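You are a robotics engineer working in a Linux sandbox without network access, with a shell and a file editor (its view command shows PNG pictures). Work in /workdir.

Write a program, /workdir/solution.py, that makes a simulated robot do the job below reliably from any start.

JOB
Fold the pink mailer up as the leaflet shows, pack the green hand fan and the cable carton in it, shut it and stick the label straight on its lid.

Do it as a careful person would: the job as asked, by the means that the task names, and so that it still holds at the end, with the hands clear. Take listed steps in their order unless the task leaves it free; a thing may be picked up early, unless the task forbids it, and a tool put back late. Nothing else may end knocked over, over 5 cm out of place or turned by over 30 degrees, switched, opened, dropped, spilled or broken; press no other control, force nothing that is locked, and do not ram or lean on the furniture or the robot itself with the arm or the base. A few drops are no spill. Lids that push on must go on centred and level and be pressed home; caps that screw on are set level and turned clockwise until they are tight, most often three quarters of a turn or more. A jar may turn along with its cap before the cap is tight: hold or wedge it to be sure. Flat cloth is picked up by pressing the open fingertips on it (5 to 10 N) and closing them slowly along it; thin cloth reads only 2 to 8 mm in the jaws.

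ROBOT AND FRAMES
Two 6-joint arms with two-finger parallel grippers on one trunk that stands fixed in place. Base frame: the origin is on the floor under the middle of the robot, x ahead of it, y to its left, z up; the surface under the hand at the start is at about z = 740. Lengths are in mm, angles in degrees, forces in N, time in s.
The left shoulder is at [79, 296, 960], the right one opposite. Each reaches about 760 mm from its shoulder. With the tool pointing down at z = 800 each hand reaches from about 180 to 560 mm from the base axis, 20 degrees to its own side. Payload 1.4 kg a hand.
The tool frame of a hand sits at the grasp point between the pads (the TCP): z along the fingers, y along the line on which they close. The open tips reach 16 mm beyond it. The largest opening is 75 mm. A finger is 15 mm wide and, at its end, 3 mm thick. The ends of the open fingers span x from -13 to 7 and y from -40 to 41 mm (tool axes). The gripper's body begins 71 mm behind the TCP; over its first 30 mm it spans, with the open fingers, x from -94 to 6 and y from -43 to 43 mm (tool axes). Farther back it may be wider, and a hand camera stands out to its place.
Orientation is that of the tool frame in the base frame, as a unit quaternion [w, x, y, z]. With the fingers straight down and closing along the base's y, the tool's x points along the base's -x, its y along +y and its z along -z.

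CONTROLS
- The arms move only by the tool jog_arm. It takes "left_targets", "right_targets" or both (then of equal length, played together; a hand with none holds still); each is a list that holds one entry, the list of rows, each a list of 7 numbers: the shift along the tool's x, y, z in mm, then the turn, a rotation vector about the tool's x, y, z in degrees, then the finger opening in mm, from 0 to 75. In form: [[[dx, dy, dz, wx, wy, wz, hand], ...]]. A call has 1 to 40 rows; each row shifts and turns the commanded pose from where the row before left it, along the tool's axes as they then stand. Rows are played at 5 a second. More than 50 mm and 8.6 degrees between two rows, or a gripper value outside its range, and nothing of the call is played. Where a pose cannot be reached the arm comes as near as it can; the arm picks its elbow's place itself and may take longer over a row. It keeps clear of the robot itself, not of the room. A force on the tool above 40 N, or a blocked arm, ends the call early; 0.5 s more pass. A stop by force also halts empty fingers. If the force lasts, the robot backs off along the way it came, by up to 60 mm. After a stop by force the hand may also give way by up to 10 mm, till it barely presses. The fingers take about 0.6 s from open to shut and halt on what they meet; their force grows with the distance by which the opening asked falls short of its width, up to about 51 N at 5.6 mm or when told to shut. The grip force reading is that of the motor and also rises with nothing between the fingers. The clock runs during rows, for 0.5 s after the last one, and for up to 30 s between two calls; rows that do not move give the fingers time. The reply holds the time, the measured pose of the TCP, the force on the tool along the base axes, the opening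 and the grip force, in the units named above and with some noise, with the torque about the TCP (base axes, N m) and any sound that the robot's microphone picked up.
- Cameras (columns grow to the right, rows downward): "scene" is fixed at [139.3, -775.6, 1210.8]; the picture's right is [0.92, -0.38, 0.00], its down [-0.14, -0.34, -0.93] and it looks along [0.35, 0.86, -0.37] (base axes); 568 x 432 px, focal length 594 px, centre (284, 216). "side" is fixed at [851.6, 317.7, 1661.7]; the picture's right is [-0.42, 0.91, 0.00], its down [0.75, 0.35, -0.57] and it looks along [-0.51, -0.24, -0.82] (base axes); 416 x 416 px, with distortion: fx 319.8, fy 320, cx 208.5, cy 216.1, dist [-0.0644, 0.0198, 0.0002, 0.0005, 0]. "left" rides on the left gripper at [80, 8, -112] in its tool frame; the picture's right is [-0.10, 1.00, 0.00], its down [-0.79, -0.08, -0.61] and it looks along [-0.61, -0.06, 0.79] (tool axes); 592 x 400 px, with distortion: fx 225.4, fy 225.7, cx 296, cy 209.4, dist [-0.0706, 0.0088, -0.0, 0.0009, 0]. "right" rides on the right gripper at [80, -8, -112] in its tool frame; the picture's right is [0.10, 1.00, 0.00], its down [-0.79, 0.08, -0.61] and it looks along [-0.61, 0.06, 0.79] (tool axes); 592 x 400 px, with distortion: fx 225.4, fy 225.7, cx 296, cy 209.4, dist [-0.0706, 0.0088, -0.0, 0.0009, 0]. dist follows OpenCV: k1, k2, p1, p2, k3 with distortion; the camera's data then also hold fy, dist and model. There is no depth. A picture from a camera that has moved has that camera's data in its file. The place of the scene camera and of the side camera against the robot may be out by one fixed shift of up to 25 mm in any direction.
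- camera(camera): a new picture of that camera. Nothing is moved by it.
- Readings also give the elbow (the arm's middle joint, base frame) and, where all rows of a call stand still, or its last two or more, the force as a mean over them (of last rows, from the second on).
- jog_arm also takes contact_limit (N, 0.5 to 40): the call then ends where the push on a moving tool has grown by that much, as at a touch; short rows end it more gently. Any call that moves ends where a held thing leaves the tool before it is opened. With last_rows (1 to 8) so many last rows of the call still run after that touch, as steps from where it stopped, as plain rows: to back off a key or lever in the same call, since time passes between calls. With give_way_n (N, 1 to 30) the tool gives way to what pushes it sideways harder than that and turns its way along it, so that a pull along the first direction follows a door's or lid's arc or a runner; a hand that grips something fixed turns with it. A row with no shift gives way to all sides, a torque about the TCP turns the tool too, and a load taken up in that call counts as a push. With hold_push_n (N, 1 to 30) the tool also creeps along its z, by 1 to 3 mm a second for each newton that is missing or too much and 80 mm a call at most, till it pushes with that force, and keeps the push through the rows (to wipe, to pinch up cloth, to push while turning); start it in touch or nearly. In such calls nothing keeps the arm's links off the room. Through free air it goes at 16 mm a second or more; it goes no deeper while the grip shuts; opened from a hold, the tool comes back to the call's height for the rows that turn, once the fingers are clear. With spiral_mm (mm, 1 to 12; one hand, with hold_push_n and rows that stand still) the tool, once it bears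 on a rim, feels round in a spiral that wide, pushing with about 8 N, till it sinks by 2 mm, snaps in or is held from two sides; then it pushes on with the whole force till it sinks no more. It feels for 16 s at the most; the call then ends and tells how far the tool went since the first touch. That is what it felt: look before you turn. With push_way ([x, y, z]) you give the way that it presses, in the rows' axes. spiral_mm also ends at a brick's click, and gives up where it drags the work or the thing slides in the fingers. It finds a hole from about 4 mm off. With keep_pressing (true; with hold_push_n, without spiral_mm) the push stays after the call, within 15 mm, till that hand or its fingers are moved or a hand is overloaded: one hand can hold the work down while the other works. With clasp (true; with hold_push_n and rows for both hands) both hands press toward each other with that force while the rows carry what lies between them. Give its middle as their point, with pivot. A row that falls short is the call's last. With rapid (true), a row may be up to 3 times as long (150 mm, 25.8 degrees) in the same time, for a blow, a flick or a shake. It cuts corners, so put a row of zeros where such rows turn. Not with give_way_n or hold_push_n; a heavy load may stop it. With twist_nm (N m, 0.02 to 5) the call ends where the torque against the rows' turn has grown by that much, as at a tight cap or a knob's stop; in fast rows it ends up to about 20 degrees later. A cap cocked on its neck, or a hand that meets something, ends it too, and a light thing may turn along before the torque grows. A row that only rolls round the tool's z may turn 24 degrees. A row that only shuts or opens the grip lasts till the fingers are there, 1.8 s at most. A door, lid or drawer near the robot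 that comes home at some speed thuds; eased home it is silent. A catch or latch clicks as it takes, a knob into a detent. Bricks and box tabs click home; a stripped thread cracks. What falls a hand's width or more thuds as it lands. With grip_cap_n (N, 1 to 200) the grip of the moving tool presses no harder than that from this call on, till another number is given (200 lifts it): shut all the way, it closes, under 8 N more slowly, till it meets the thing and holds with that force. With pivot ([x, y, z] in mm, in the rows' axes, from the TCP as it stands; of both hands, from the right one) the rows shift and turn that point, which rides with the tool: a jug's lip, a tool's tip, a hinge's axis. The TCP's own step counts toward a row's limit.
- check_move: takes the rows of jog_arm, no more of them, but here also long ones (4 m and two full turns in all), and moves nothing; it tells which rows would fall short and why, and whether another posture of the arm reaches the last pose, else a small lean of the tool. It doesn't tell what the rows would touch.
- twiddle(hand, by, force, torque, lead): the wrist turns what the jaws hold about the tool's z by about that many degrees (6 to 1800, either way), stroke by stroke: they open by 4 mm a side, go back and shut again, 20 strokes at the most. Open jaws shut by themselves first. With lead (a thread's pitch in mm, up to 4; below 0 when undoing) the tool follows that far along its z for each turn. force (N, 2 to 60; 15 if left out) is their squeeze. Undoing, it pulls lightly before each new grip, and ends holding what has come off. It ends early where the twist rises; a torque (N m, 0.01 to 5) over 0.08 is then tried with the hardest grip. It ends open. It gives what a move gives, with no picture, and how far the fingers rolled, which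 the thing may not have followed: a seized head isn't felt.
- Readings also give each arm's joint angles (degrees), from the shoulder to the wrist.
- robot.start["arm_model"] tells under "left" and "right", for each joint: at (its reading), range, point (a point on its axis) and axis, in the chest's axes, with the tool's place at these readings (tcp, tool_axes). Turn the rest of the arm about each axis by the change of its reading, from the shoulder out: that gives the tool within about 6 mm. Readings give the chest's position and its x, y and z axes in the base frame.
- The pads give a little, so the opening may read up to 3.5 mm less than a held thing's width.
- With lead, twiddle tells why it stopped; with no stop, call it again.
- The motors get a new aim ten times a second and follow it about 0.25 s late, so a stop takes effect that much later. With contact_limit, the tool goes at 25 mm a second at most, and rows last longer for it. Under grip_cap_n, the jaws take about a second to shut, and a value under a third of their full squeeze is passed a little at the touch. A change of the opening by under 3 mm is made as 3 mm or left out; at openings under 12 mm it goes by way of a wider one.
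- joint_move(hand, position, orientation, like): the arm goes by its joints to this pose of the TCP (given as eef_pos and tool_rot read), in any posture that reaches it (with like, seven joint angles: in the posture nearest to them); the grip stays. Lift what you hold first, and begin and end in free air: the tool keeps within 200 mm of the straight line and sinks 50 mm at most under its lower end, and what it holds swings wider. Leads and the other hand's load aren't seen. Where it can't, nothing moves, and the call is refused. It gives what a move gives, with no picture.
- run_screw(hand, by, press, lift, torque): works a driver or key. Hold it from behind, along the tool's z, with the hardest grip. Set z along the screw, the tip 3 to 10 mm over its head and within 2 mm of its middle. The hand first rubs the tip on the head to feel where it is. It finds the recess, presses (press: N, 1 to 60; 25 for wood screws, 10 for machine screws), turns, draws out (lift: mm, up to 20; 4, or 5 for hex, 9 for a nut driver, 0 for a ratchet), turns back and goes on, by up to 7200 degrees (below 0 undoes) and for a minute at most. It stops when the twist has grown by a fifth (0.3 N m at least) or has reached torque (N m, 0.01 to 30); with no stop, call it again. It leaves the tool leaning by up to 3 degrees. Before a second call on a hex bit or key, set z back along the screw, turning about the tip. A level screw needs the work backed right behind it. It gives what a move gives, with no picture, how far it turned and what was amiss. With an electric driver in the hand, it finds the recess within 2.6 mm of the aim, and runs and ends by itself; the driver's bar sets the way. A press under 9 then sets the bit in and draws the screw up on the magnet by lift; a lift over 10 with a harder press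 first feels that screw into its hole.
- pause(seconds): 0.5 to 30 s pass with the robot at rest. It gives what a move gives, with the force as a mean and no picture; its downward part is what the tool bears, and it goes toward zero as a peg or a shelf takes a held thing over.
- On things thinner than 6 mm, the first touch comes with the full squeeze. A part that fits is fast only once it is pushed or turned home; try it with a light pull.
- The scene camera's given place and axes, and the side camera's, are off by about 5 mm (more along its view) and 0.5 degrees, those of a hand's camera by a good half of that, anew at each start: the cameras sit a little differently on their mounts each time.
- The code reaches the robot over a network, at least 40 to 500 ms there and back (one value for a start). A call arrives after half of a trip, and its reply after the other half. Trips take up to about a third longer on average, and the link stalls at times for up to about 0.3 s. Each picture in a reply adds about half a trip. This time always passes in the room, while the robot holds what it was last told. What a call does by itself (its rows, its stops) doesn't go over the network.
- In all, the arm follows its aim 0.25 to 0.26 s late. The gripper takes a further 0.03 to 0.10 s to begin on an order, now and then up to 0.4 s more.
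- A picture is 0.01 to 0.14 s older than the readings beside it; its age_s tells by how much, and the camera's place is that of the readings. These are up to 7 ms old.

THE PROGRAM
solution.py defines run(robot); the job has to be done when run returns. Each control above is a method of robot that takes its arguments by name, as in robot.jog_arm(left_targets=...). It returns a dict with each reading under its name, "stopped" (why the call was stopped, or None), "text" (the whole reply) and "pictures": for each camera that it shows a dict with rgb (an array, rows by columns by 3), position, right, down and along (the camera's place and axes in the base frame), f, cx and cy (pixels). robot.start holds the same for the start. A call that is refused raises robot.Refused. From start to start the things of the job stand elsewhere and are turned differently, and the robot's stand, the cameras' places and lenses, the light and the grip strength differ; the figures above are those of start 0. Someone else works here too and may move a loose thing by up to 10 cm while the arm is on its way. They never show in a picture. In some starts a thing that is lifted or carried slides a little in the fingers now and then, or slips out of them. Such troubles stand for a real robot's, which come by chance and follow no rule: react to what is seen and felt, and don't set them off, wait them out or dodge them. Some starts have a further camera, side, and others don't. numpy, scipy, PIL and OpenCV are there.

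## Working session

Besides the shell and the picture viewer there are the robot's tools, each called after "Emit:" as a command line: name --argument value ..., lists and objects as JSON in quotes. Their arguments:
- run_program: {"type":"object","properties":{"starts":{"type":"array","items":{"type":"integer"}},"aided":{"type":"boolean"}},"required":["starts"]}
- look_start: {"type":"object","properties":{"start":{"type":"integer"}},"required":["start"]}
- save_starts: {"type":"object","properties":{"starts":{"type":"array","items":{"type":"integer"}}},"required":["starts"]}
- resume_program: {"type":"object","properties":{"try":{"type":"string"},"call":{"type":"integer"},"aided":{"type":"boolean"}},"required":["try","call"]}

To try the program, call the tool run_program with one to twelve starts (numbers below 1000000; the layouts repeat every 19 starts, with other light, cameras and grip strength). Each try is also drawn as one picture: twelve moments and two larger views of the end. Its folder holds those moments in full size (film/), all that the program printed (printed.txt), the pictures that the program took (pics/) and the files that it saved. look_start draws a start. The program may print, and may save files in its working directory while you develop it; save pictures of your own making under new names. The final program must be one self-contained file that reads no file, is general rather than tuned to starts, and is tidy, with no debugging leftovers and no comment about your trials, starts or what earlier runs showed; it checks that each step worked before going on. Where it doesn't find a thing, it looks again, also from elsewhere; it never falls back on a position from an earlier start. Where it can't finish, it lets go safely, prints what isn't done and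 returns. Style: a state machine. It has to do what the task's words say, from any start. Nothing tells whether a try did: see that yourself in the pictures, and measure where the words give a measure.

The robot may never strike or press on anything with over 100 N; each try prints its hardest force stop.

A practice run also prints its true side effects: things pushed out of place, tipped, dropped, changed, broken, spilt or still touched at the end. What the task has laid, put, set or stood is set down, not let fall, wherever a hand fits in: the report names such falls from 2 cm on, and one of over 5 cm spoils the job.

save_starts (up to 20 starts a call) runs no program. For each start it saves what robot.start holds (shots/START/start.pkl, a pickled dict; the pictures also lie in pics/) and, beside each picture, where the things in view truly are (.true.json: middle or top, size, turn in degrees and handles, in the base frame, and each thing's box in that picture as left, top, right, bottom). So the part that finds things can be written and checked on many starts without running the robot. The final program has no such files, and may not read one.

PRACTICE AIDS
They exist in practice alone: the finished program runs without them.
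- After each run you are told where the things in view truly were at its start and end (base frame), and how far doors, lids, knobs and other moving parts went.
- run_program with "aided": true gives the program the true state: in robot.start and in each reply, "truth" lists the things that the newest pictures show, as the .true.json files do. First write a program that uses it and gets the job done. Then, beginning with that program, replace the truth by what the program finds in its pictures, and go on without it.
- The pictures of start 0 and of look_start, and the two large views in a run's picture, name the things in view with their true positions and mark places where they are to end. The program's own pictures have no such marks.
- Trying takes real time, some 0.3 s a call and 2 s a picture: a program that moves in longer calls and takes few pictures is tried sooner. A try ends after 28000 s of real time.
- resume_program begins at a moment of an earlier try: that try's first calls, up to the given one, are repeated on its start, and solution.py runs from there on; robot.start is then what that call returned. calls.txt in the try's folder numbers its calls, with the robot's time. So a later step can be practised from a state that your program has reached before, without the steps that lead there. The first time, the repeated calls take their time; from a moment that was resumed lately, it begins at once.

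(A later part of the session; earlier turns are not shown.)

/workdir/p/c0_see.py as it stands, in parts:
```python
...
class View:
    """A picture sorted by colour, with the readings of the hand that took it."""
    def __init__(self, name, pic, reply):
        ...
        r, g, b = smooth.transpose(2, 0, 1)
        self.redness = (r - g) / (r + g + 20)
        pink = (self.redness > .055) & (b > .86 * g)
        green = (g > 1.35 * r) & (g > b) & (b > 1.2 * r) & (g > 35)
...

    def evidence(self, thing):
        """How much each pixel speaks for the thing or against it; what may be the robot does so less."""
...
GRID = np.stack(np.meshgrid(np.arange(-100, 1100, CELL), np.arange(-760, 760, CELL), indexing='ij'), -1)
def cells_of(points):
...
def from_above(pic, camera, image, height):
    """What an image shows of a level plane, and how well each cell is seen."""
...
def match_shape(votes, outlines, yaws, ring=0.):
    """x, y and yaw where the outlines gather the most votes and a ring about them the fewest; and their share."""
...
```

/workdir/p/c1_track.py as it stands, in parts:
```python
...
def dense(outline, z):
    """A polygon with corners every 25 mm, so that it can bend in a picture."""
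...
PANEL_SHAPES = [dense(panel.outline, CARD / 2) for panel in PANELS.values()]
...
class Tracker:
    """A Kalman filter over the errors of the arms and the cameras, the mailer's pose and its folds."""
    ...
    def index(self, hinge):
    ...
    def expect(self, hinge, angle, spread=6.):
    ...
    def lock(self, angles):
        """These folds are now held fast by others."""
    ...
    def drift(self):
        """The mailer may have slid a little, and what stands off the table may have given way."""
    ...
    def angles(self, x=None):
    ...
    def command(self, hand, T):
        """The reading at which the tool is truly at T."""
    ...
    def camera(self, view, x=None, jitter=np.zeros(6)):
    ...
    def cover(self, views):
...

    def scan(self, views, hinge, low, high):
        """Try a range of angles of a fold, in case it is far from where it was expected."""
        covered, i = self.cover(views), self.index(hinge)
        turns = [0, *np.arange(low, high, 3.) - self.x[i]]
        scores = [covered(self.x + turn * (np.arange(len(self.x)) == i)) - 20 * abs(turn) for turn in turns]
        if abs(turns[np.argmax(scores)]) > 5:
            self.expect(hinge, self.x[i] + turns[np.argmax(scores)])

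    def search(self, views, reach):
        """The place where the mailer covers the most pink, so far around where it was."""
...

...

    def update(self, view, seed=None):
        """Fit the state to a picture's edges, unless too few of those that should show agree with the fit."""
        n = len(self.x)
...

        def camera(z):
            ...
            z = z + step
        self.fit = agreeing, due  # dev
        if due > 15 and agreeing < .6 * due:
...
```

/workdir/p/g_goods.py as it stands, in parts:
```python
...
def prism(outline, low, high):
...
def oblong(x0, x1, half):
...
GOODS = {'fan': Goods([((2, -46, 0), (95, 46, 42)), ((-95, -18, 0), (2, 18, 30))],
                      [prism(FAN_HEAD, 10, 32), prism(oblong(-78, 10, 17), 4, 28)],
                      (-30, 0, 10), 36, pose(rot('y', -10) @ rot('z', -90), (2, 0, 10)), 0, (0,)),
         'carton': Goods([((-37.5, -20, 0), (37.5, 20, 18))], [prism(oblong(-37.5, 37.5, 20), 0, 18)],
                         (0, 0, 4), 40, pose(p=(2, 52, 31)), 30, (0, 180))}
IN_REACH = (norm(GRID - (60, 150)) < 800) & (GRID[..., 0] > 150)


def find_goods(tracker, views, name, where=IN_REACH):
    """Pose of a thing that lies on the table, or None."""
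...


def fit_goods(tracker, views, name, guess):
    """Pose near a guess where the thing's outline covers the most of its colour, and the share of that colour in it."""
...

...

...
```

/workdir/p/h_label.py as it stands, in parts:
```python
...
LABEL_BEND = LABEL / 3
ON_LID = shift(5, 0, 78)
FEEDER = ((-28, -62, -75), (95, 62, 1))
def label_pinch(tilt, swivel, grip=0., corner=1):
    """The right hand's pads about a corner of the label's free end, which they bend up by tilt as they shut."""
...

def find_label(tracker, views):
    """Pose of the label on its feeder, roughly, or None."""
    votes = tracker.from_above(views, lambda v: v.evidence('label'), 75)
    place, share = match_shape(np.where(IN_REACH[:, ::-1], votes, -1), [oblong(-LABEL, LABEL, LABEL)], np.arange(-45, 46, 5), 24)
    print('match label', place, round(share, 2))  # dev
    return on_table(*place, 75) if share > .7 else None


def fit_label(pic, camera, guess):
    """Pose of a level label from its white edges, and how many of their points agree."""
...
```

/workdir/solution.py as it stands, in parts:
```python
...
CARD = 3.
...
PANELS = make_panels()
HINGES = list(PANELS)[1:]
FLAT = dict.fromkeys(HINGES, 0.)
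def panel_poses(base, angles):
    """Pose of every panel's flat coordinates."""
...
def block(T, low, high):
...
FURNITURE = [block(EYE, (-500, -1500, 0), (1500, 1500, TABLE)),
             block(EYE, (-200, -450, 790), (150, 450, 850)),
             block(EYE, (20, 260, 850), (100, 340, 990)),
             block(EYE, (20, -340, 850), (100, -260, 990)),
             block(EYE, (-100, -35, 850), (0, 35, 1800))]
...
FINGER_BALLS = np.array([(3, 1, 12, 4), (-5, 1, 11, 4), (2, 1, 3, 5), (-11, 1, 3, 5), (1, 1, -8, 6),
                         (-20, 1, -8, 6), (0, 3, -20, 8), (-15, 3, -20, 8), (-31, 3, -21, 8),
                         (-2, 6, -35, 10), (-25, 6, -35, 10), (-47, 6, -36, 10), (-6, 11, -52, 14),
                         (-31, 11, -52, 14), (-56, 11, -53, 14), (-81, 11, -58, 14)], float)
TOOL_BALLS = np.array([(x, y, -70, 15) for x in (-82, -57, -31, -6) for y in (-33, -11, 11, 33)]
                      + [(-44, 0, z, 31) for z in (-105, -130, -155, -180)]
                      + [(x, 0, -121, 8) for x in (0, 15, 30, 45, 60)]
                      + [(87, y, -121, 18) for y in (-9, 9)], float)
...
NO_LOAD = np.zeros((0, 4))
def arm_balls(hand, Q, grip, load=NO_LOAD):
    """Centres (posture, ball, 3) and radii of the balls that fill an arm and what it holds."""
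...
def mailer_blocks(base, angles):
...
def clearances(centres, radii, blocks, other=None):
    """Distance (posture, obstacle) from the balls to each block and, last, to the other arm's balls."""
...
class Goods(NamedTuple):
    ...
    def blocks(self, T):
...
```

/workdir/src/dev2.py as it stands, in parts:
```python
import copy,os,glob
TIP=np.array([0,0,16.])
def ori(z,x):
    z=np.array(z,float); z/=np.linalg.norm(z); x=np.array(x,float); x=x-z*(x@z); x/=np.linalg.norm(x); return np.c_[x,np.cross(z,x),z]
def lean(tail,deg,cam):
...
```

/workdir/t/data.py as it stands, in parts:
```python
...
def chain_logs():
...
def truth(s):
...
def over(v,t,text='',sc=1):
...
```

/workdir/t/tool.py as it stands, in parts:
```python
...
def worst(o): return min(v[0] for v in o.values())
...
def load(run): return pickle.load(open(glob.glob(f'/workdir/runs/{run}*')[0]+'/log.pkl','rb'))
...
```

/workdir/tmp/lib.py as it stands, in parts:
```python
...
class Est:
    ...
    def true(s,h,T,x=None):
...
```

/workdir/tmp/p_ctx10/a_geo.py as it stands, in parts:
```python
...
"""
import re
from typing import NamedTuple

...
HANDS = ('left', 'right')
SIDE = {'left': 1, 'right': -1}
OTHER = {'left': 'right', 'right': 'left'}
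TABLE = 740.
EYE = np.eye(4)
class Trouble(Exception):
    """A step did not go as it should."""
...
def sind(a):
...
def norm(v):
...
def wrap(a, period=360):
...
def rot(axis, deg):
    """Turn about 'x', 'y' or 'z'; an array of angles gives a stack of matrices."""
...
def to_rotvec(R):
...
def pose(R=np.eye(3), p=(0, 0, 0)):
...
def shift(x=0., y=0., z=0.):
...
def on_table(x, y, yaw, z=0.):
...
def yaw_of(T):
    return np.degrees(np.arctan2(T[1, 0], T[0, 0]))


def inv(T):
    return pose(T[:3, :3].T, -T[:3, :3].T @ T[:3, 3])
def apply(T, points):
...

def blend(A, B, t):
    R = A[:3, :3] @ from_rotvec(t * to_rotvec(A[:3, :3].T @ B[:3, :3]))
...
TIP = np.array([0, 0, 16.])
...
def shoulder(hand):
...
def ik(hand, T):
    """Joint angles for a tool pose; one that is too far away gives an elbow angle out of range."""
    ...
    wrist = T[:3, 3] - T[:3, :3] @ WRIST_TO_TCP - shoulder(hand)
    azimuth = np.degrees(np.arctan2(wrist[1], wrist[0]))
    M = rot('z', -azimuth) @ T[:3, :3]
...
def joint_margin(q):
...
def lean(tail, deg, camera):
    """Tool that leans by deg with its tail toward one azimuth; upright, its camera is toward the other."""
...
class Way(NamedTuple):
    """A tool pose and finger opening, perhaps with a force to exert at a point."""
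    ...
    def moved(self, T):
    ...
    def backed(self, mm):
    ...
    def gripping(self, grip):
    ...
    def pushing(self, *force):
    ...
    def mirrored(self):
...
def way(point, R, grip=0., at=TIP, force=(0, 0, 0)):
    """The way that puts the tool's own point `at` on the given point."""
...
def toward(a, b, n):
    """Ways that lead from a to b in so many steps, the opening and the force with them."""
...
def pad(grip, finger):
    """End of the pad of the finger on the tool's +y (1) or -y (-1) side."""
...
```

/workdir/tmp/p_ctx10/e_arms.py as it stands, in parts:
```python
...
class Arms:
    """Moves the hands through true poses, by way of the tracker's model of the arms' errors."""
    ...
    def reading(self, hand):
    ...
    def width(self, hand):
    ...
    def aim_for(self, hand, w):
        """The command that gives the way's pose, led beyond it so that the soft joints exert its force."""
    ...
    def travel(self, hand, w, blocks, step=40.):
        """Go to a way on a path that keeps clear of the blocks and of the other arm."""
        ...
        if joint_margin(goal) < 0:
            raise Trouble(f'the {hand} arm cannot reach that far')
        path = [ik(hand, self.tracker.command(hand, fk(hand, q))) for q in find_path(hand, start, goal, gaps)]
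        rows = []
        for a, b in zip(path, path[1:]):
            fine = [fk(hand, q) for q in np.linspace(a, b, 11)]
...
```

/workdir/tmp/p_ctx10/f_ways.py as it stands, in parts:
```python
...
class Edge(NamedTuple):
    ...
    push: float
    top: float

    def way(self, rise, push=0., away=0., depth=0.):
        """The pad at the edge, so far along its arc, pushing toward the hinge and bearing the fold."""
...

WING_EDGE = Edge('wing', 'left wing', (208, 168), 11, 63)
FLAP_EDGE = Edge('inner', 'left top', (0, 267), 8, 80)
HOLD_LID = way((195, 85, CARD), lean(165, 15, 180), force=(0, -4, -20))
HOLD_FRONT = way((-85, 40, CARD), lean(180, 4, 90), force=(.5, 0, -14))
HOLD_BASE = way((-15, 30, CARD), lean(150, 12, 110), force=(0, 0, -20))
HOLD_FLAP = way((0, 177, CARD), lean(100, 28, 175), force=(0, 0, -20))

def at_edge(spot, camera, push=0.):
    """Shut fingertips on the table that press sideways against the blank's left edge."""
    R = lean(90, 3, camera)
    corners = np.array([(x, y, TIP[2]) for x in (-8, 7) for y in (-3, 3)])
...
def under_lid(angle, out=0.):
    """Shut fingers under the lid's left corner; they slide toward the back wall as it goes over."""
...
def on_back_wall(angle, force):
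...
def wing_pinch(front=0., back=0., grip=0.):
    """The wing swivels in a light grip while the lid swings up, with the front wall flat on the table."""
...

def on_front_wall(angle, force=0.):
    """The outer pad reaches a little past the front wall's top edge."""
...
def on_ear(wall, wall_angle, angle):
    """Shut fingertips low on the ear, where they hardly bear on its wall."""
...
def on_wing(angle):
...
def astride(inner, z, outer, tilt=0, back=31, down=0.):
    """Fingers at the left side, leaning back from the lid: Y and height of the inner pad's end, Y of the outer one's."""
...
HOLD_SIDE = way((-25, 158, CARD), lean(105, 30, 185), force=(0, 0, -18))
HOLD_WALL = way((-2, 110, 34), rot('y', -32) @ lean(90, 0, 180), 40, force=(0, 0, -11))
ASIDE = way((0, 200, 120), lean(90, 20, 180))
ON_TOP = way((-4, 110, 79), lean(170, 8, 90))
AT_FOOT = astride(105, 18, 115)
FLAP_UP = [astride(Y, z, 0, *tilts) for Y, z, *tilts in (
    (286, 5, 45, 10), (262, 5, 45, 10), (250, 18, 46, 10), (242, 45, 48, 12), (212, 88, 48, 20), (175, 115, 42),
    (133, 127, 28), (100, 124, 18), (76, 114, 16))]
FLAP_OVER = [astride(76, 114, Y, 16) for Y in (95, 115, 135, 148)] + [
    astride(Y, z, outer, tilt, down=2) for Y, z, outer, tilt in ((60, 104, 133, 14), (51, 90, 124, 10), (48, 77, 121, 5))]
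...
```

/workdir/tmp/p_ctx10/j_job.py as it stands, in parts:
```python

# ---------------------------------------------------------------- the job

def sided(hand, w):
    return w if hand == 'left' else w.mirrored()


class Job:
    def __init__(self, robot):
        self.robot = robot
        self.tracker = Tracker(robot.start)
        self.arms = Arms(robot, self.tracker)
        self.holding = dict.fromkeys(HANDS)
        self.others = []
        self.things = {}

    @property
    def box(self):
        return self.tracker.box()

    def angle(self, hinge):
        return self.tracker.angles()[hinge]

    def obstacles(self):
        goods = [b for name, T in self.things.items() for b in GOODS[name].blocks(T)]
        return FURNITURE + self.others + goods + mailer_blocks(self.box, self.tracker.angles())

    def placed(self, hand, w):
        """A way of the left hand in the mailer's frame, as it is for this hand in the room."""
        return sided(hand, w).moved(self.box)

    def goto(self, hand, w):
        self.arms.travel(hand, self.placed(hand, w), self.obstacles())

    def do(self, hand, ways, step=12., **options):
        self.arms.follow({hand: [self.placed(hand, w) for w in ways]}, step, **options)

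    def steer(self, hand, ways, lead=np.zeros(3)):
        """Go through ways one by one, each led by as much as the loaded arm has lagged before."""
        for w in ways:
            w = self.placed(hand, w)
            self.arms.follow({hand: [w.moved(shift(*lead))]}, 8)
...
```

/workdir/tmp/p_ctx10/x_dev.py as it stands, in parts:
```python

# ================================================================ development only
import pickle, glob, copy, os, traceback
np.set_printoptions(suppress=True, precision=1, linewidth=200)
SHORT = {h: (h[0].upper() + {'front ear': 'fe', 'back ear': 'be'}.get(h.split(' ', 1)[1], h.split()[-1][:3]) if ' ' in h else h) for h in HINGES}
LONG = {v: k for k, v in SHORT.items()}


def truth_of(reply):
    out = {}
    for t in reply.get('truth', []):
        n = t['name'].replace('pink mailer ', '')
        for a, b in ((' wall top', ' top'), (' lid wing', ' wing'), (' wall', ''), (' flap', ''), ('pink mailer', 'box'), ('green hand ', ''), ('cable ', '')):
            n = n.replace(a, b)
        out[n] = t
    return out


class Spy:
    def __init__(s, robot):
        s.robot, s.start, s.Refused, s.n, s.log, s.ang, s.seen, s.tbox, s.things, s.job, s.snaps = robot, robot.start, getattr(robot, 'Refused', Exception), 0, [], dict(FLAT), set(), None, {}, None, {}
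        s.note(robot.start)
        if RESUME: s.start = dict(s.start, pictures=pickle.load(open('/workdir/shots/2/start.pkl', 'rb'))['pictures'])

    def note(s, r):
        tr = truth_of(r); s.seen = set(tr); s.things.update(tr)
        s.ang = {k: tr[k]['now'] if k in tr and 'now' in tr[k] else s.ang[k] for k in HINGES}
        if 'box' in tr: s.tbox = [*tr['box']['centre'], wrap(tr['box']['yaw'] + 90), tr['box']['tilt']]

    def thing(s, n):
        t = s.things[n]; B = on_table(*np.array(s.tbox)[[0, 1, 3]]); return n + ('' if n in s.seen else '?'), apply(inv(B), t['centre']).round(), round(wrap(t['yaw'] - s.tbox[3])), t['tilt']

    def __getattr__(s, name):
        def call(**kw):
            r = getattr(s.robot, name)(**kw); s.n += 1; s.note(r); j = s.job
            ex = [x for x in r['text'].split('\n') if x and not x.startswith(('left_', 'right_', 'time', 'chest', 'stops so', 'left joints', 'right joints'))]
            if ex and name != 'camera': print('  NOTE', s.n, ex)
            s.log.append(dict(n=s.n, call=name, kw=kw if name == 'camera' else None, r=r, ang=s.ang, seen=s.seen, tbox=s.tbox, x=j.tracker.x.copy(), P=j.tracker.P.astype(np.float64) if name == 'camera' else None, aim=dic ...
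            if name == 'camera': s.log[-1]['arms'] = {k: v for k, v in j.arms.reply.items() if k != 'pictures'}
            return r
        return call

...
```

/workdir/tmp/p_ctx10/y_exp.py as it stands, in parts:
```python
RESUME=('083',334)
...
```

View /workdir/tmp/a.png

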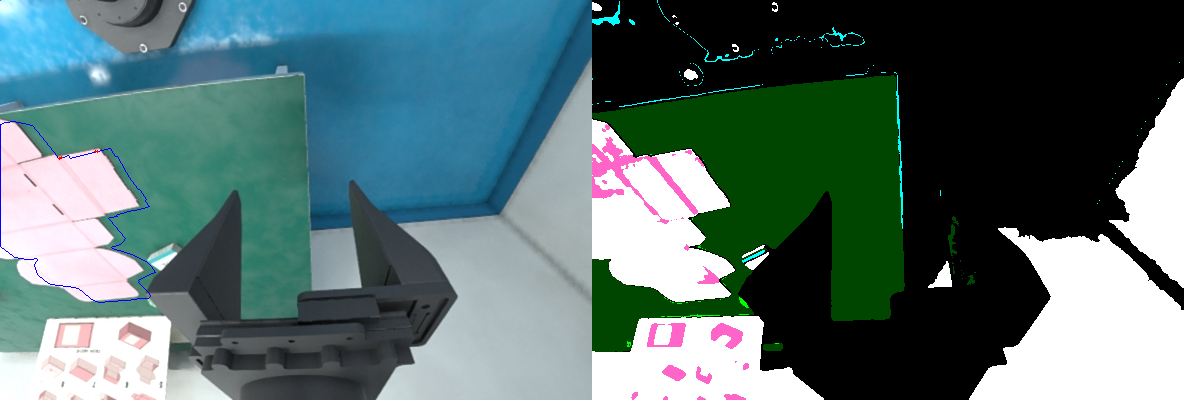

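```bash
cd /workdir && python3 - <<'E'
f='p/c0_see.py'; s=open(f).read()
s=s.replace("""        self.redness = (r - g) / (r + g + 20)
""","""        glaring = (r > 248) & (r - g > 13) & (b - g > 3)
        self.redness = np.maximum((r - g) / (r + g + 20), np.where(glaring, .1, -1))
""")
open(f,'w').write(s)
f='p/g_goods.py'; s=open(f).read()
s=s.replace("IN_REACH = (norm(GRID - (60, 150)) < 800) & (GRID[..., 0] > 150)","IN_REACH = {hand: (norm(GRID - shoulder(hand)[:2]) < 790) & (GRID[..., 0] > 130) for hand in HANDS}")
a=s.index("def find_goods"); b=s.index("def fit_goods")
s=s[:a]+'''def find_goods(tracker, views, name):
    """Pose of a thing that lies on the table, or None."""
    goods, where = GOODS[name], IN_REACH['left']
    height = goods.looks[0][:, 2].max() - 3
    if name == 'carton':
        stripe = tracker.from_above(views, lambda v: v.teal, height) > .1
        where = where & (cv2.dilate(np.uint8(stripe), np.ones((21, 21))) > 0)
    votes = tracker.from_above(views, lambda v: v.evidence(name), height)
    place, share = match_shape(np.where(where, votes, np.minimum(votes, 0)), [hull[::2, :2] for hull in goods.looks],
                               np.arange(0, 360 / len(goods.turns), 12), 30)
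    print('match', name, place, round(share, 2))  # dev
    return fit_goods(tracker, views, name, on_table(*place))[0] if share > 1.1 else None


'''+s[b:]
s=s.replace("prism(oblong(-78, 10, 17), 4, 28)","prism(oblong(-74, 10, 17), 4, 28)")
open(f,'w').write(s)
f='p/h_label.py'; s=open(f).read()
s=s.replace("IN_REACH[:, ::-1], votes, -1)","IN_REACH['right'], votes, np.minimum(votes, 0))").replace("share > .7","share > .95")
open(f,'w').write(s)
E
cd t; python3 o16.py | cut -c1-200; cat > o18.py <<'E'
from data import *
L=chain_logs()
for l in L:
    if l['call']=='jog_arm' and 'rows' in l and l['n']<330 and l['rows'].get('grip_cap_n',200)<100: print(l['n'],l['rows']['grip_cap_n'],[(l['r'][h+'_width'],l['r'][h+'_grasp_force']) for h in HANDS if h+'_targets' in l['rows']],end='; ')
for l in L:
    if l['call']=='jog_arm' and (l['r']['stopped'] or 'heard' in l['r']['text']): print(l['n'],l['r']['stopped'],[x for x in l['r']['text'].split('\n') if 'heard' in x])
print([(l['n'],l['r']['left_width'],l['r']['left_grasp_force']) for l in L if l['call']=='jog_arm' and 48<l['n']<72])
print([(l['n'],l['r']['right_width'],l['r']['right_grasp_force']) for l in L if l['call']=='jog_arm' and 334<l['n']<372])
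E
python3 o18.py
```

```text
0 q1.3 [(310, 357), (311, 311), (304, 305), (382, 384)] off[ 4.2 -3.1 -0.2] f1.57[ 6 -1  1] c1.37[2 0 1] l1.28[ 0  2 -2] 3s
1 q1.5 [(390, 394), (317, 317), (333, 336), (266, 321)] off[ 1.9  5.8 -0.4] f1.49[ 0 -2 -1] c1.6[-2  0  0] l1.19[-1  3  1] 2s
2 q1.4 [(377, 388), (337, 341), (261, 263), (373, 381)] off[-8.3  0.1  0.4] f1.56[6 1 0] c1.38[0 3 2] l1.41[-2  3 -3] 2s
3 q1.2 [(343, 374), (268, 297), (291, 317), (334, 340)] off[2.  0.1 1. ] f1.43[2 1 0] c0.58- l1.17[-1  5 -2] 2s
4 q1.2 [(313, 360), (302, 303), (299, 299), (249, 335)] off[ 0.8 -2.9 -0.1] f1.65[ 1 -4  0] c1.45[ 5  4 -1] l1.2[-6  1  4] 2s
5 q1.5 [(325, 360), (319, 321), (256, 262), (357, 380)] off[ 2.9  1.3 -0. ] f1.36[7 0 0] c0.97- l1.01[3 4 0] 2s
6 q1.5 [(369, 376), (301, 305), (F116, 238), (373, 377)] off[-2.6  0.2 -0.6] f0.87- c0.89- l1.02[4 5 1] 2s
7 q1.3 [(325, 367), (255, 259), (207, 212), (368, 374)] off[ 1.3  3.4 -0.5] f1.25[4 6 1] c1.36[3 2 6] l1.31[1 5 4] 2s
8 q1.4 [(396, 400), (317, 323), (301, 303), (305, 311)] off[-4.2  0.   0.3] f1.69[ 2 -1 -2] c1.11[ 0  7 -6] l0.72- 3s
9 q1.3 [(293, 299), (239, 239), (194, 195), (257, 262)] off[ 9.7  1.9 -0.3] f1.57[-2  3  0] c1.47[ 4 -1  1] l1.2[4 4 3] 2s
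10 q1.5 [(334, 377), (292, 297), (296, 301), (336, 342)] off[ 2.1 -2.3  0.2] f1.47[7 3 0] c0.8- l1.36[0 1 0] 2s
11 q1.2 [(356, 382), (276, 279), (275, 279), (301, 307)] off[2.1 1.2 0.4] f1.56[ 3  1 -2] c1.22[2 0 2] l1.3[ 1  7 -3] 2s
12 q1.5 [(382, 387), (338, 343), (308, 331), (335, 382)] off[-4.9 -0.7  0.1] f1.49[ 4 -5  3] c1.22[ 1 -2  2] l0.8- 3s
13 q1.2 [(277, 292), (259, 263), (270, 286), (301, 305)] off[8.4 1.4 0.5] f1.61[-4 -1  0] c1.38[-2  2  5] l1.05[-4  1  4] 3s
14 q1.3 [(351, 386), (189, 191), (299, 303), (261, 305)] off[ 4.6 -0.3 -0.2] f1.44[ 5 -2  1] c1.62[2 2 2] l1.08[ 4  4 -3] 2s
15 q1.4 [(340, 353), (317, 318), (315, 320), (327, 331)] off[ 1.  -5.9 -0. ] f1.0- c1.53[3 0 1] l0.83- 2s
16 q1.3 [(341, 347), (246, 249), (200, 206), (327, 344)] off[3.1 2.2 0.1] f1.21[-4 -1  0] c1.47[2 5 5] l1.4[2 5 2] 2s
17 q1.3 [(386, 393), (235, 237), (286, 291), (303, 313)] off[3.6 5.1 0.4] f1.62[ 4  0 -1] c1.18[6 4 1] l0.62- 3s
18 q1.4 [(362, 371), (308, 310), (267, 269), (235, 314)] off[ 1.3  2.  -0.1] f1.64[ 5 -3  0] c0.79- l1.16[ 1  5 -1] 2s
51 9 [(2.2, 40.2)]; 66 9 [(2.2, 45.0)]; 155 25 [(8.6, 35.2)]; 168 20 [(9.0, 32.2)]; 205 40 [(8.6, 37.6)]; 227 35 [(35.7, 30.7)]; 239 35 [(38.6, 30.0)]; 251 30 [(2.6, 30.8)]; 265 30 [(2.6, 31.9)]; 283 20 [(2.6, 22.3)]; 164 None ['heard: click, click']
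207 None ['heard: click, click']
[(50, 40.2, 0.2), (51, 2.2, 40.2), (52, 2.7, 13.1), (53, 2.7, 10.5), (54, 2.7, 10.7), (55, 39.7, 0.1), (56, 39.7, 0.0), (57, 39.7, 0.1), (61, 39.7, 0.0), (62, 39.7, 0.0), (63, 39.7, 0.0), (65, 39.8, 0.3), (66, 2.2, 45.0), (67, 2.7, 10.7), (68, 2.9, 10.9), (69, 2.7, 10.8), (70, 39.7, 0.1)]
[(335, 32.0, 0.0), (337, 32.0, 0.0), (338, 0.0, 48.7), (340, 0.0, 48.8), (342, 0.0, 48.8), (344, 0.0, 49.4), (346, 0.0, 48.9), (349, 0.0, 49.0), (352, 0.0, 48.9), (355, 0.0, 48.8), (358, 0.0, 49.5), (361, 0.0, 48.7), (364, 0.0, 48.6), (367, 0.0, 48.2), (368, 0.0, 48.9), (370, 9.9, 0.1)]
```

```bash
cd /workdir && python3 - <<'E'
f='p/c1_track.py'; s=open(f).read()
a=s.index("    def scan(self"); b=s.index("    def search(self")
s=s[:a]+'''    def scan(self, views, hinge, low, high):
        """Try a range of angles of a fold, in case it is far from where it was expected."""
        covered, i = self.cover(views), self.index(hinge)
        turns = [0, *np.arange(low, high, 3.) - self.x[i]]
        scores = [covered(self.x + turn * (np.arange(len(self.x)) == i)) - 20 * abs(turn) for turn in turns]
        self.x[i] += turns[np.argmax(scores)]
        return self.x[i]

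'''+s[b:]
a=s.index("        self.fit = agreeing")
s=s[:a]+'''        if agreeing >= .6 * due:
            self.x, self.P = z[:n], np.linalg.inv(hessian)[:n, :n]
        return np.array([agreeing, due])
'''
s=s.replace('"""Fit the state to a picture\'s edges, unless too few of those that should show agree with the fit."""','"""Fit the state to a picture\'s edges, if they agree; returns how many points do, and how many should."""')
open(f,'w').write(s)

f='p/a_geo.py'; s=open(f).read()
s=s.replace("import re\n","import copy\nimport re\nfrom collections import Counter\n")
s=s.replace('''def inv(T):''','''def azimuth_of(v):
    return np.degrees(np.arctan2(v[1], v[0]))


def inv(T):''').replace("return np.degrees(np.arctan2(T[1, 0], T[0, 0]))","return azimuth_of(T[:, 0])").replace("azimuth = np.degrees(np.arctan2(wrist[1], wrist[0]))","azimuth = azimuth_of(wrist)")
s=s.replace('''def blend(A, B, t):''','''def distance(A, B):
    return norm(A[:3, 3] - B[:3, 3])


def blend(A, B, t):''')
open(f,'w').write(s)

f='p/e_arms.py'; s=open(f).read()
s=s.replace('''            raise Trouble(f'the {hand} arm cannot reach that far')
''','''            raise Trouble(f'the {hand} arm cannot reach that far')
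        if gaps(goal)[0, -1] < 0:
            raise Trouble(f'the {OTHER[hand]} arm is in the way')
''')
open(f,'w').write(s)

f='p/f_ways.py'; s=open(f).read()
s=s.replace('''def at_edge(spot, camera, push=0.):
    """Shut fingertips on the table that press sideways against the blank's left edge."""
    R = lean(90, 3, camera)''','''EDGE_SPOTS = {'inner': [(0, 267), (30, 270), (-30, 270)], 'front ear': [(-92, 167)], 'back ear': [(92, 167)]}


def at_edge(spot, camera, push=0.):
    """Shut fingertips on the table that press sideways against the mailer's left edge, or the foot of its wall."""
    R = lean(90, 3 if spot[1] > 150 else 30, camera)''')
s=s.replace('''def on_front_wall(''','''def under_wing(Y, z):
    return way((205, Y, z), wing_pinch().pose[:3, :3], 40, pad(40, 1))


def on_front_wall(''')
s+='''
LOW_WAYS = [WING_EDGE.way(0, 0, 10), under_wing(186, 3), under_lid(18, 105), FLAP_EDGE.way(0, 0, 10), *FLAP_UP[:2],
            at_edge((0, 280), 180)]

# Ways in the room from which the left hand's camera sees the table, and the mailer closely.
LOOKOUTS = [way((400, 310, 930), lean(180, 22, 180), 75), way((500, 200, 900), lean(170, 40, 170), 75),
            way((330, 400, 920), lean(200, 10, 240), 75), way((300, 200, 930), lean(90, 15, 130), 75)]
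CLOSE_LOOKS = [way((340, 150, 865), lean(90, 40, 180), 75), way((370, 175, 850), lean(0, 5, 100), 75),
               way((310, 125, 850), lean(90, 10, 140), 75)]
'''
open(f,'w').write(s)

open('p/i_bench.py','w').write('''
# ---------------------------------------------------------------- what all the steps share

NEAR, FAR = 320., 365.  # x of the mailer while its lid is swung toward the robot, and from then on


def sided(hand, w):
    return w if hand == 'left' else w.mirrored()


class Bench:
    """The robot at its table: what it knows of the things there, and its common moves."""

    def __init__(self, robot):
        self.robot = robot
        self.tracker = Tracker(robot.start)
        self.arms = Arms(robot, self.tracker)
        self.fixed = [name for name in robot.start['pictures'] if name not in HANDS]
        self.holding = dict.fromkeys(HANDS)
        self.things = {}
        self.feeder = None
        self.lane = 0.

    @property
    def box(self):
        return self.tracker.box()

    def angle(self, hinge):
        return self.tracker.angles()[hinge]

    def surroundings(self, but=None):
        feeder = [block(EYE, (150, -700, TABLE), (1000, 700, TABLE + 80)) if self.feeder is None else block(self.feeder, *FEEDER)]
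        return FURNITURE + feeder + [b for name, T in self.things.items() if name != but for b in GOODS[name].blocks(T)]

    def obstacles(self):
        return self.surroundings() + mailer_blocks(self.box, self.tracker.angles())

    def ease(self, hand, ways, blocks):
        """The least room, in degrees to a joint's end or in mm to the blocks, along ways in the room."""
        Q = np.array([ik(hand, w.pose) for w in ways])
        room = joint_margin(Q).min()
        if room < 0:
            return room - 100
        gaps = clearances(*arm_balls(hand, Q, max(w.grip for w in ways)), blocks)
        gaps[:, 0] += 20
        gaps[:, 1:len(FURNITURE)] -= 12
        return min(room, gaps.min())

    # ------------------------------------------------------------ looking

    def view(self, name):
        return View(name, self.robot.camera(camera=name)['pictures'][name], self.arms.reply)

    def views(self, hand):
        """Pictures of the fixed cameras, of the other hand if it is free, and last of this one."""
        return [self.view(name) for name in self.fixed + [OTHER[hand]] * (self.holding[OTHER[hand]] is None) + [hand]]

    def agrees(self, views):
        agreeing, due = sum(self.tracker.update(view) for view in views)
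        return agreeing > max(.6 * due, 20)

    def look(self, hand, views=None):
        """Measure the mailer against a hand; raises Trouble if it is no longer where it was."""
        before = self.box
        self.tracker.drift()
        if not self.agrees(views or [self.view(hand)]):
            self.find_mailer(views or self.views(hand), 120)
        if distance(before, self.box) > 16 or abs(yaw_of(inv(before) @ self.box)) > 8:
            raise Trouble('the mailer has moved')

    def find_mailer(self, views, reach):
        place = self.tracker.search(views, reach)
        if norm((place - self.tracker.x[Tracker.BOX]) * [1, 1, 3]) > 10:
            self.tracker.place(place, 8)
        return self.agrees(views)

    def check(self, hand, expected):
        """Measure the folds that a hand has worked on; expected holds the angles that they should have now."""
        views, before = self.views(hand), self.tracker.angles()
        for hinge, angle in expected.items():
            self.tracker.expect(hinge, angle)
        trial = copy.deepcopy(self.tracker)
        trial.drift()
        for view in views:
            trial.update(view)
        for hinge, angle in expected.items():
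            self.tracker.expect(hinge, trial.scan(views, hinge, min(before[hinge], angle) - 9, max(before[hinge], angle) + 16))
        self.look(hand, views)

    def require(self, hinge, least):
        if self.angle(hinge) < least:
            raise Trouble(f'the {hinge} fold stands at {self.angle(hinge):.0f} degrees')

    def locate(self, name, views=()):
        """Find the label or one of the goods, from more and more places."""
        hand = 'right' if name == 'label' else 'left'
        views = list(views) or self.views(hand)
        for w in [None] + LOOKOUTS:
            if w:
                self.arms.travel(hand, sided(hand, w), self.obstacles())
                views = views[-3:] + [self.view(hand)]
            found = find_label(self.tracker, views) if name == 'label' else find_goods(self.tracker, views, name)
            if found is not None:
                return found
        raise Trouble(f'the {name} is not to be seen')

    # ------------------------------------------------------------ moving about the mailer

    def placed(self, hand, w):
        """A way of the left hand in the mailer's frame, as it is for this hand in the room."""
        return sided(hand, w).moved(self.box)

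    def goto(self, hand, w):
        self.arms.travel(hand, self.placed(hand, w), self.obstacles())

    def approach(self, hand, w):
        self.goto(hand, w)
        self.look(hand)

    def do(self, hand, ways, step=12., **options):
        self.arms.follow({hand: [self.placed(hand, w) for w in ways]}, step, **options)

    def steer(self, hand, ways):
        """Go through ways one by one, each led by as much as the loaded arm has lagged before."""
        lead = np.zeros(3)
        for w in ways:
            w = self.placed(hand, w)
            self.arms.follow({hand: [w.moved(shift(*lead))]}, 8)
            lag = apply(w.pose, TIP) - apply(self.arms.where(hand), TIP)
            lead = np.clip(lead + .7 * lag, -25, 25)
        return lead

    def hold(self, hand, w):
        """Press the mailer down; a way with open fingers first shuts them on a wall."""
        if self.holding[hand] is w:
            return
        self.let_go(hand)
        self.approach(hand, Way(shift(z=62 if w.grip else 25) @ w.pose, w.grip))
        self.holding[hand] = w
        if w.grip:
            self.do(hand, [Way(shift(z=50) @ w.pose, w.grip), Way(w.pose, w.grip)] + [Way(w.pose)] * 7 + [w.gripping(0)], 10, grip_cap_n=30)
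            if self.arms.width(hand) < 1:
                raise Trouble(f'the {hand} hand has missed the wall')
        else:
            self.do(hand, [Way(shift(z=-1) @ w.pose), w], 10)

    def let_go(self, hand):
        held, self.holding[hand] = self.holding[hand], None
        if held is not None:
            here = Way(self.arms.where(hand))
            wide = here.gripping(max(held.grip - 4, 0))
            ways = [here, wide, wide, wide, wide.moved(shift(z=65))] if held.grip else [here, here.moved(shift(z=30))]
            self.arms.follow({hand: ways}, grip_cap_n=200)

    def step_aside(self, *hands):
        for hand in hands:
            self.let_go(hand)
        for hand in hands:
            self.goto(hand, ASIDE)

    def bring(self, x, slack=9.):
        """Have the mailer lie straight at this x, in its lane."""
        goal = on_table(x, self.lane, 0)
        for _ in range(4):
            off = inv(goal) @ self.box
            if max(abs(off[0, 3]), abs(off[1, 3]) / 2, 2 * abs(yaw_of(off))) < slack:
                return
            self.drag(goal)
        raise Trouble('the mailer will not slide into place')

    def edge_spots(self, hand):
        """Where a fingertip can press sideways against the mailer."""
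        if f'{hand} outer' in self.tracker.locked:
            return [(0, 115), (30, 115), (-30, 115)]
        poses = panel_poses(EYE, self.tracker.angles())
        return [(X, Y) for panel, spots in EDGE_SPOTS.items() for X, Y in spots
                if apply(poses[f'{hand} {panel}'], (X, Y * SIDE[hand], 0))[2] < 7]

    def drag(self, goal):
        """Slide the mailer toward a pose, clamped between two fingertips that face each other."""
        def best(hand, spot):
            options = [sided(hand, at_edge(spot, camera, 3.5)) for camera in (180, 205, 230, 255, 155)]
            path = [blend(self.box, goal, t) for t in np.linspace(0, 1, 5)]
            return max(((min(15, self.ease(hand, [w.moved(T) for T in path], self.surroundings())), w) for w in options),
                       key=lambda option: option[0])

        pairs = [(best('left', a), best('right', b)) for a in self.edge_spots('left') for b in self.edge_spots('right') if a[0] == b[0]]
        print('ease', [[round(e) for e, _ in p] for p in pairs])  # dev
        if not pairs:
            raise Trouble('the mailer offers no edges to slide it by')
        fingers = {h: w for h, (_, w) in zip(HANDS, max(pairs, key=lambda pair: min(pair[0][0], pair[1][0])))}

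        def off(hand, out, up):
            return Way(self.box @ shift(0, out * SIDE[hand], up) @ fingers[hand].pose)

        for hand in HANDS:
            self.let_go(hand)
        for hand in HANDS:
            self.arms.travel(hand, off(hand, 10, 30), self.obstacles())
            self.look(hand)
        path = [blend(self.box, goal, t) for t in np.linspace(0, 1, 7)]
        self.arms.follow({h: [off(h, 9, 8), off(h, 8, -3), w.moved(path[0])] for h, w in fingers.items()}, 8)
        self.arms.follow({h: [w.moved(T) for T in path] for h, w in fingers.items()}, 12)
        self.tracker.place((*goal[:2, 3], yaw_of(goal)), 7)
        lead = dict.fromkeys(HANDS, np.zeros(3))
        for _ in range(4):
            lags = [(goal @ w.pose - self.arms.where(h))[:2, 3] for h, w in fingers.items()]
            lags = [np.array([lag[0], np.mean(lags, 0)[1], 0]) for lag in lags]
            if max(map(norm, lags)) < 4:
                break
            lead = {h: lead[h] + lag for h, lag in zip(HANDS, lags)}
            self.arms.follow({h: [w.moved(shift(*lead[h]) @ goal)] for h, w in fingers.items()}, 6)
        here = {h: Way(self.arms.where(h)) for h in HANDS}
        self.arms.follow({h: [w.moved(shift(0, 8 * SIDE[h], up)) for up in (0, 35)] for h, w in here.items()})
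        self.find_mailer(self.views('left'), 40)
''')

open('p/j_job.py','w').write('''
# ---------------------------------------------------------------- the job

class Job(Bench):
    """Each state is a method that does one step, checks it and returns the name of the next state."""

    def __init__(self, robot):
        super().__init__(robot)
        self.table = np.zeros(GRID.shape[:2], bool)
        self.table_edge = 0.
        self.carried = None
        self.packed = []

    # ------------------------------------------------------------ getting ready

    def survey(self):
        """Look over the table, and learn the errors of the arms and the cameras from the blank's outline."""
        tracker, views = self.tracker, [self.view(name) for name in self.fixed]
        self.feeder, self.things = None, {}
        for w in [LOOKOUTS[0], *CLOSE_LOOKS, LOOKOUTS[1]]:
            for hand in sorted(HANDS, key=lambda h: -SIDE[h] * self.arms.reading(h)[1, 3]):
                self.arms.travel(hand, sided(hand, w), self.surroundings())
                views.append(self.view(hand))
        views += [self.view(name) for name in self.fixed]
        votes = tracker.from_above(views, lambda v: v.evidence('mailer'), CARD)
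        place, share = match_shape(votes, [p.outline for p in PANELS.values()], np.arange(-60, 61, 4), 30)
        tracker.place(place, 30)
        agreeing, due = sum(tracker.update(view, tracker.search([view], 0)) for view in views)
        if share < .8 or agreeing < .6 * due:
            raise Trouble('the mailer is not to be seen')
        things = {name: self.locate(name, views) for name in GOODS}
        self.feeder, self.things = self.locate('label', views), things
        self.map_table(views)
        self.lane = float(np.clip(self.feeder[1, 3] + 345, 0, 110))
        return 'clear_table'

    def map_table(self, views):
        bare = self.tracker.from_above(views, lambda v: v.table, 0) > .2
        covered = self.footprint([apply(self.box, shape) for shape in PANEL_SHAPES]
                                 + [apply(T, hull) for name, T in self.things.items() for hull in GOODS[name].looks])
        self.table_edge = GRID[np.argmax((bare & (norm(GRID - (500, 0)) < 560)).sum(1) > 40), 0, 0]
        self.table = cv2.morphologyEx(bare | covered, cv2.MORPH_CLOSE, np.ones((13, 13))) > 0
        self.table &= GRID[..., 0] > self.table_edge

    @staticmethod
    def footprint(shapes):
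        covered = np.zeros(GRID.shape[:2], np.uint8)
        for shape in shapes:
            cv2.fillPoly(covered, [cv2.convexHull(np.int32(cells_of(shape)[:, ::-1]))], 1)
        return covered

    def front_station(self):
        """The x at which the front wall lies on the table well enough to be held down."""
        return max(NEAR, self.table_edge + 110)

    def work_area(self):
        """The cells of the table that the mailer and the left hand will pass over."""
        stations = [on_table(x, self.lane, 0) for x in (NEAR, FAR, self.front_station())]
        path = [blend(self.box, stations[0], t) for t in np.linspace(0, 1, 6)]
        area = self.footprint([apply(T, shape) for T in stations + path for shape in PANEL_SHAPES])
        for w in [w.moved(T) for T in stations for w in LOW_WAYS] + [LOW_WAYS[-1].moved(T) for T in path]:
            for *centre, radius in np.vstack([FINGER_BALLS + [0, w.grip / 2, 0, 0], TOOL_BALLS]):
                centre = apply(w.pose, centre)
                if centre[2] - radius < TABLE + 45:
                    cv2.circle(area, cells_of(centre)[::-1].tolist(), int(radius / CELL) + 1, 1, -1)
        return area > 0

    @staticmethod
    def room(name, places, taken):
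        """How far a thing is from the taken cells, in each of some places."""
        free = cv2.distanceTransform(np.uint8(~taken), cv2.DIST_L2, 3) * CELL
        rim = np.vstack([dense(hull[::2, :2], 0) for hull in GOODS[name].looks])
        return np.array([free[tuple(cells_of(apply(T, rim)).T)].min() for T in places])

    def graspable(self, name, grasp, T):
        w = grasp.moved(T)
        return self.ease('left', [w, w.moved(shift(z=60))], self.surroundings(name)) > 4

    def packing_pose(self, name, T):
        """The thing's frame, turned if it has two like ends, in which it can be taken as it has to be for packing."""
        goods = GOODS[name]
        frames = [T @ pose(rot('z', turn)) for turn in goods.turns]
        return next((T for T in frames if self.graspable(name, goods.grasp(180, goods.lean), T)), None)

    def clear_table(self):
        """Move the goods out of the way of the folding, to where they can be taken for packing."""
        area = self.work_area()
        for name in sorted(GOODS, key=lambda name: norm(self.things[name][:3, 3] - shoulder('left'))):
            T = self.things[name]
            if self.room(name, [T], area)[0] < 10 or self.packing_pose(name, T) is None:
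                self.park(name, area)
        return 'lift_wing'

    def park(self, name, area):
        goods = GOODS[name]
        options = [goods.grasp(camera, tilt, sideways) for sideways in (0, 8, -8, 15, -15) for tilt in (0, 20, 35) for camera in (180, 0)]
        for _ in range(3):
            T = self.things[name]
            grasps = [grasp for grasp in options if self.graspable(name, grasp, T)]
            if grasps:
                break
            self.pull(name)
        others = self.footprint([apply(T, hull) for other, T in self.things.items() if other != name for hull in GOODS[other].looks])
        places = [on_table(x, y, yaw) for x in range(230, 620, 20) for y in range(100, 640, 20) for yaw in range(0, 360, 30)]
        room = self.room(name, places, area | ~self.table | (cv2.dilate(others, np.ones((7, 7))) > 0))
        merit = np.minimum(room, 36) - [.03 * distance(T, place) for place in places]
        for i in np.argsort(-merit):
            if room[i] > 0 and self.packing_pose(name, places[i]) is not None:
                for grasp in grasps:
                    if self.graspable(name, grasp, places[i]):
                        print('park', name, places[i][:2, 3], round(yaw_of(places[i])), room[i])  # dev
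                        self.pick(name, grasp)
                        self.put(places[i], 45)
                        self.things[name] = places[i]
                        self.sight(name)
                        return
        raise Trouble(f'there is no place to park the {name}')

    # ------------------------------------------------------------ handling the goods

    def sight(self, name):
        """Measure a thing against the left hand; raises Trouble if it is no longer where it was."""
        before, view = self.things[name], self.view('left')
        self.things[name], share = fit_goods(self.tracker, [view], name, before)
        print('sight', name, round(share, 2), (inv(before) @ self.things[name])[:2, 3])  # dev
        if share < .35 or distance(before, self.things[name]) > 22:
            self.things[name] = self.locate(name)
            raise Trouble(f'the {name} has moved')

    def pull(self, name):
        """Draw a thing nearer with the shut fingers hooked over its far side."""
        goods = GOODS[name]

        def hook(beyond, z, tilt):
            spot = apply(self.things[name], (goods.spot[0] / 2, 0, 0))
            azimuth = azimuth_of(spot - shoulder('left'))
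            across = abs(sind(azimuth - yaw_of(self.things[name])))
            out = rot('z', azimuth) @ [goods.width / 2 / max(across, .5) + beyond, 0, z]
            return way(spot + out, lean(azimuth + 180, tilt, azimuth + 90))

        low = goods.looks[-1][:, 2].max() - 11
        tilt = next((t for t in range(25, 62, 3) if joint_margin(ik('left', hook(22, low - 4, t).pose)) > 3), 60)
        self.arms.travel('left', hook(16, low + 45, tilt), self.obstacles())
        self.sight(name)
        end = hook(-135, 6, max(tilt - 25, 10))
        self.arms.follow({'left': [hook(19, low + 15, tilt), hook(19, low, tilt), hook(-25, 7, tilt), end, hook(-105, 70, tilt - 15)]}, 8)
        self.things[name] = self.locate(name)

    def pick(self, name, grasp):
        goods, arms = GOODS[name], self.arms
        arms.travel('left', grasp.moved(shift(z=60) @ self.things[name]), self.obstacles())
        self.sight(name)
        w = grasp.moved(self.things[name])
        arms.follow({'left': [w.moved(shift(z=35)), w] + [w.gripping(0)] * 7}, 10, grip_cap_n=35)
        if abs(arms.width('left') - goods.width + 1) > 5:
            raise Trouble(f'the fingers have missed the {name}')
        self.carried = name, grasp, self.things.pop(name)
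        balls = goods.balls()
        arms.load['left'] = np.c_[apply(inv(grasp.pose), balls[:, :3]), balls[:, 3]]
        arms.follow({'left': [w.gripping(0).moved(shift(z=45))]})

    def put(self, T, height):
        (name, grasp, _), arms = self.carried, self.arms
        w = grasp.gripping(0).moved(T)
        arms.travel('left', w.moved(shift(z=height)), self.obstacles(), 30)
        arms.follow({'left': [w.moved(shift(z=15)), w, w]}, 10)
        self.carried, arms.load['left'] = None, NO_LOAD
        free = w.gripping(GOODS[name].width + 9)
        arms.follow({'left': [free] * 4 + [free.moved(shift(z=height + 15))]}, 10, grip_cap_n=200)

    # ------------------------------------------------------------ front wall and back wall

    def edge_height(self, hand, edge):
        T = panel_poses(EYE, self.tracker.angles())[f'{hand} {edge.panel}']
        return apply(T, (edge.spot[0], edge.spot[1] * SIDE[hand], 0))[2]

    def lift_edge(self, hand, edge, expected):
        """Press a pad against a cut edge and carry the panel up by it, till the fold has taken a set."""
        for _ in range(4):
            rest = self.edge_height(hand, edge)
            if rest > edge.enough:
                return
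            rest *= rest > 4
            depth = min(rest, 9)
            push = edge.push * (1 - depth / 20)
            self.approach(hand, Way(shift(z=28) @ edge.way(rest, 0, 10, depth).pose, 50))
            self.do(hand, [Way(shift(z=12) @ edge.way(rest, 0, 8, depth).pose, 50), edge.way(rest, 0, 5, depth),
                           edge.way(rest, push, 0, depth)], 8)
            for rise in (3, 9):
                self.do(hand, [edge.way(rest + rise, push, 0, depth)], 3)
            self.do(hand, [edge.way(rise, push * np.interp(rise, [35, 80], [1, .45]), 0, depth)
                           for rise in np.arange(rest + 11, edge.top + 1, 4)], 8)
            back = [edge.way(.5 * edge.top, .4 * push, 0, depth), Way(edge.way(.35 * edge.top, 0, 14, depth).pose, 50)]
            self.do(hand, back + [back[-1].moved(shift(z=30))])
            self.check(hand, expected)
        if self.edge_height(hand, edge) <= edge.enough:
            raise Trouble(f'the {hand} {edge.panel} will not come up')

    def lift_wing(self):
        """Bend a wing up, as a handle for the lid."""
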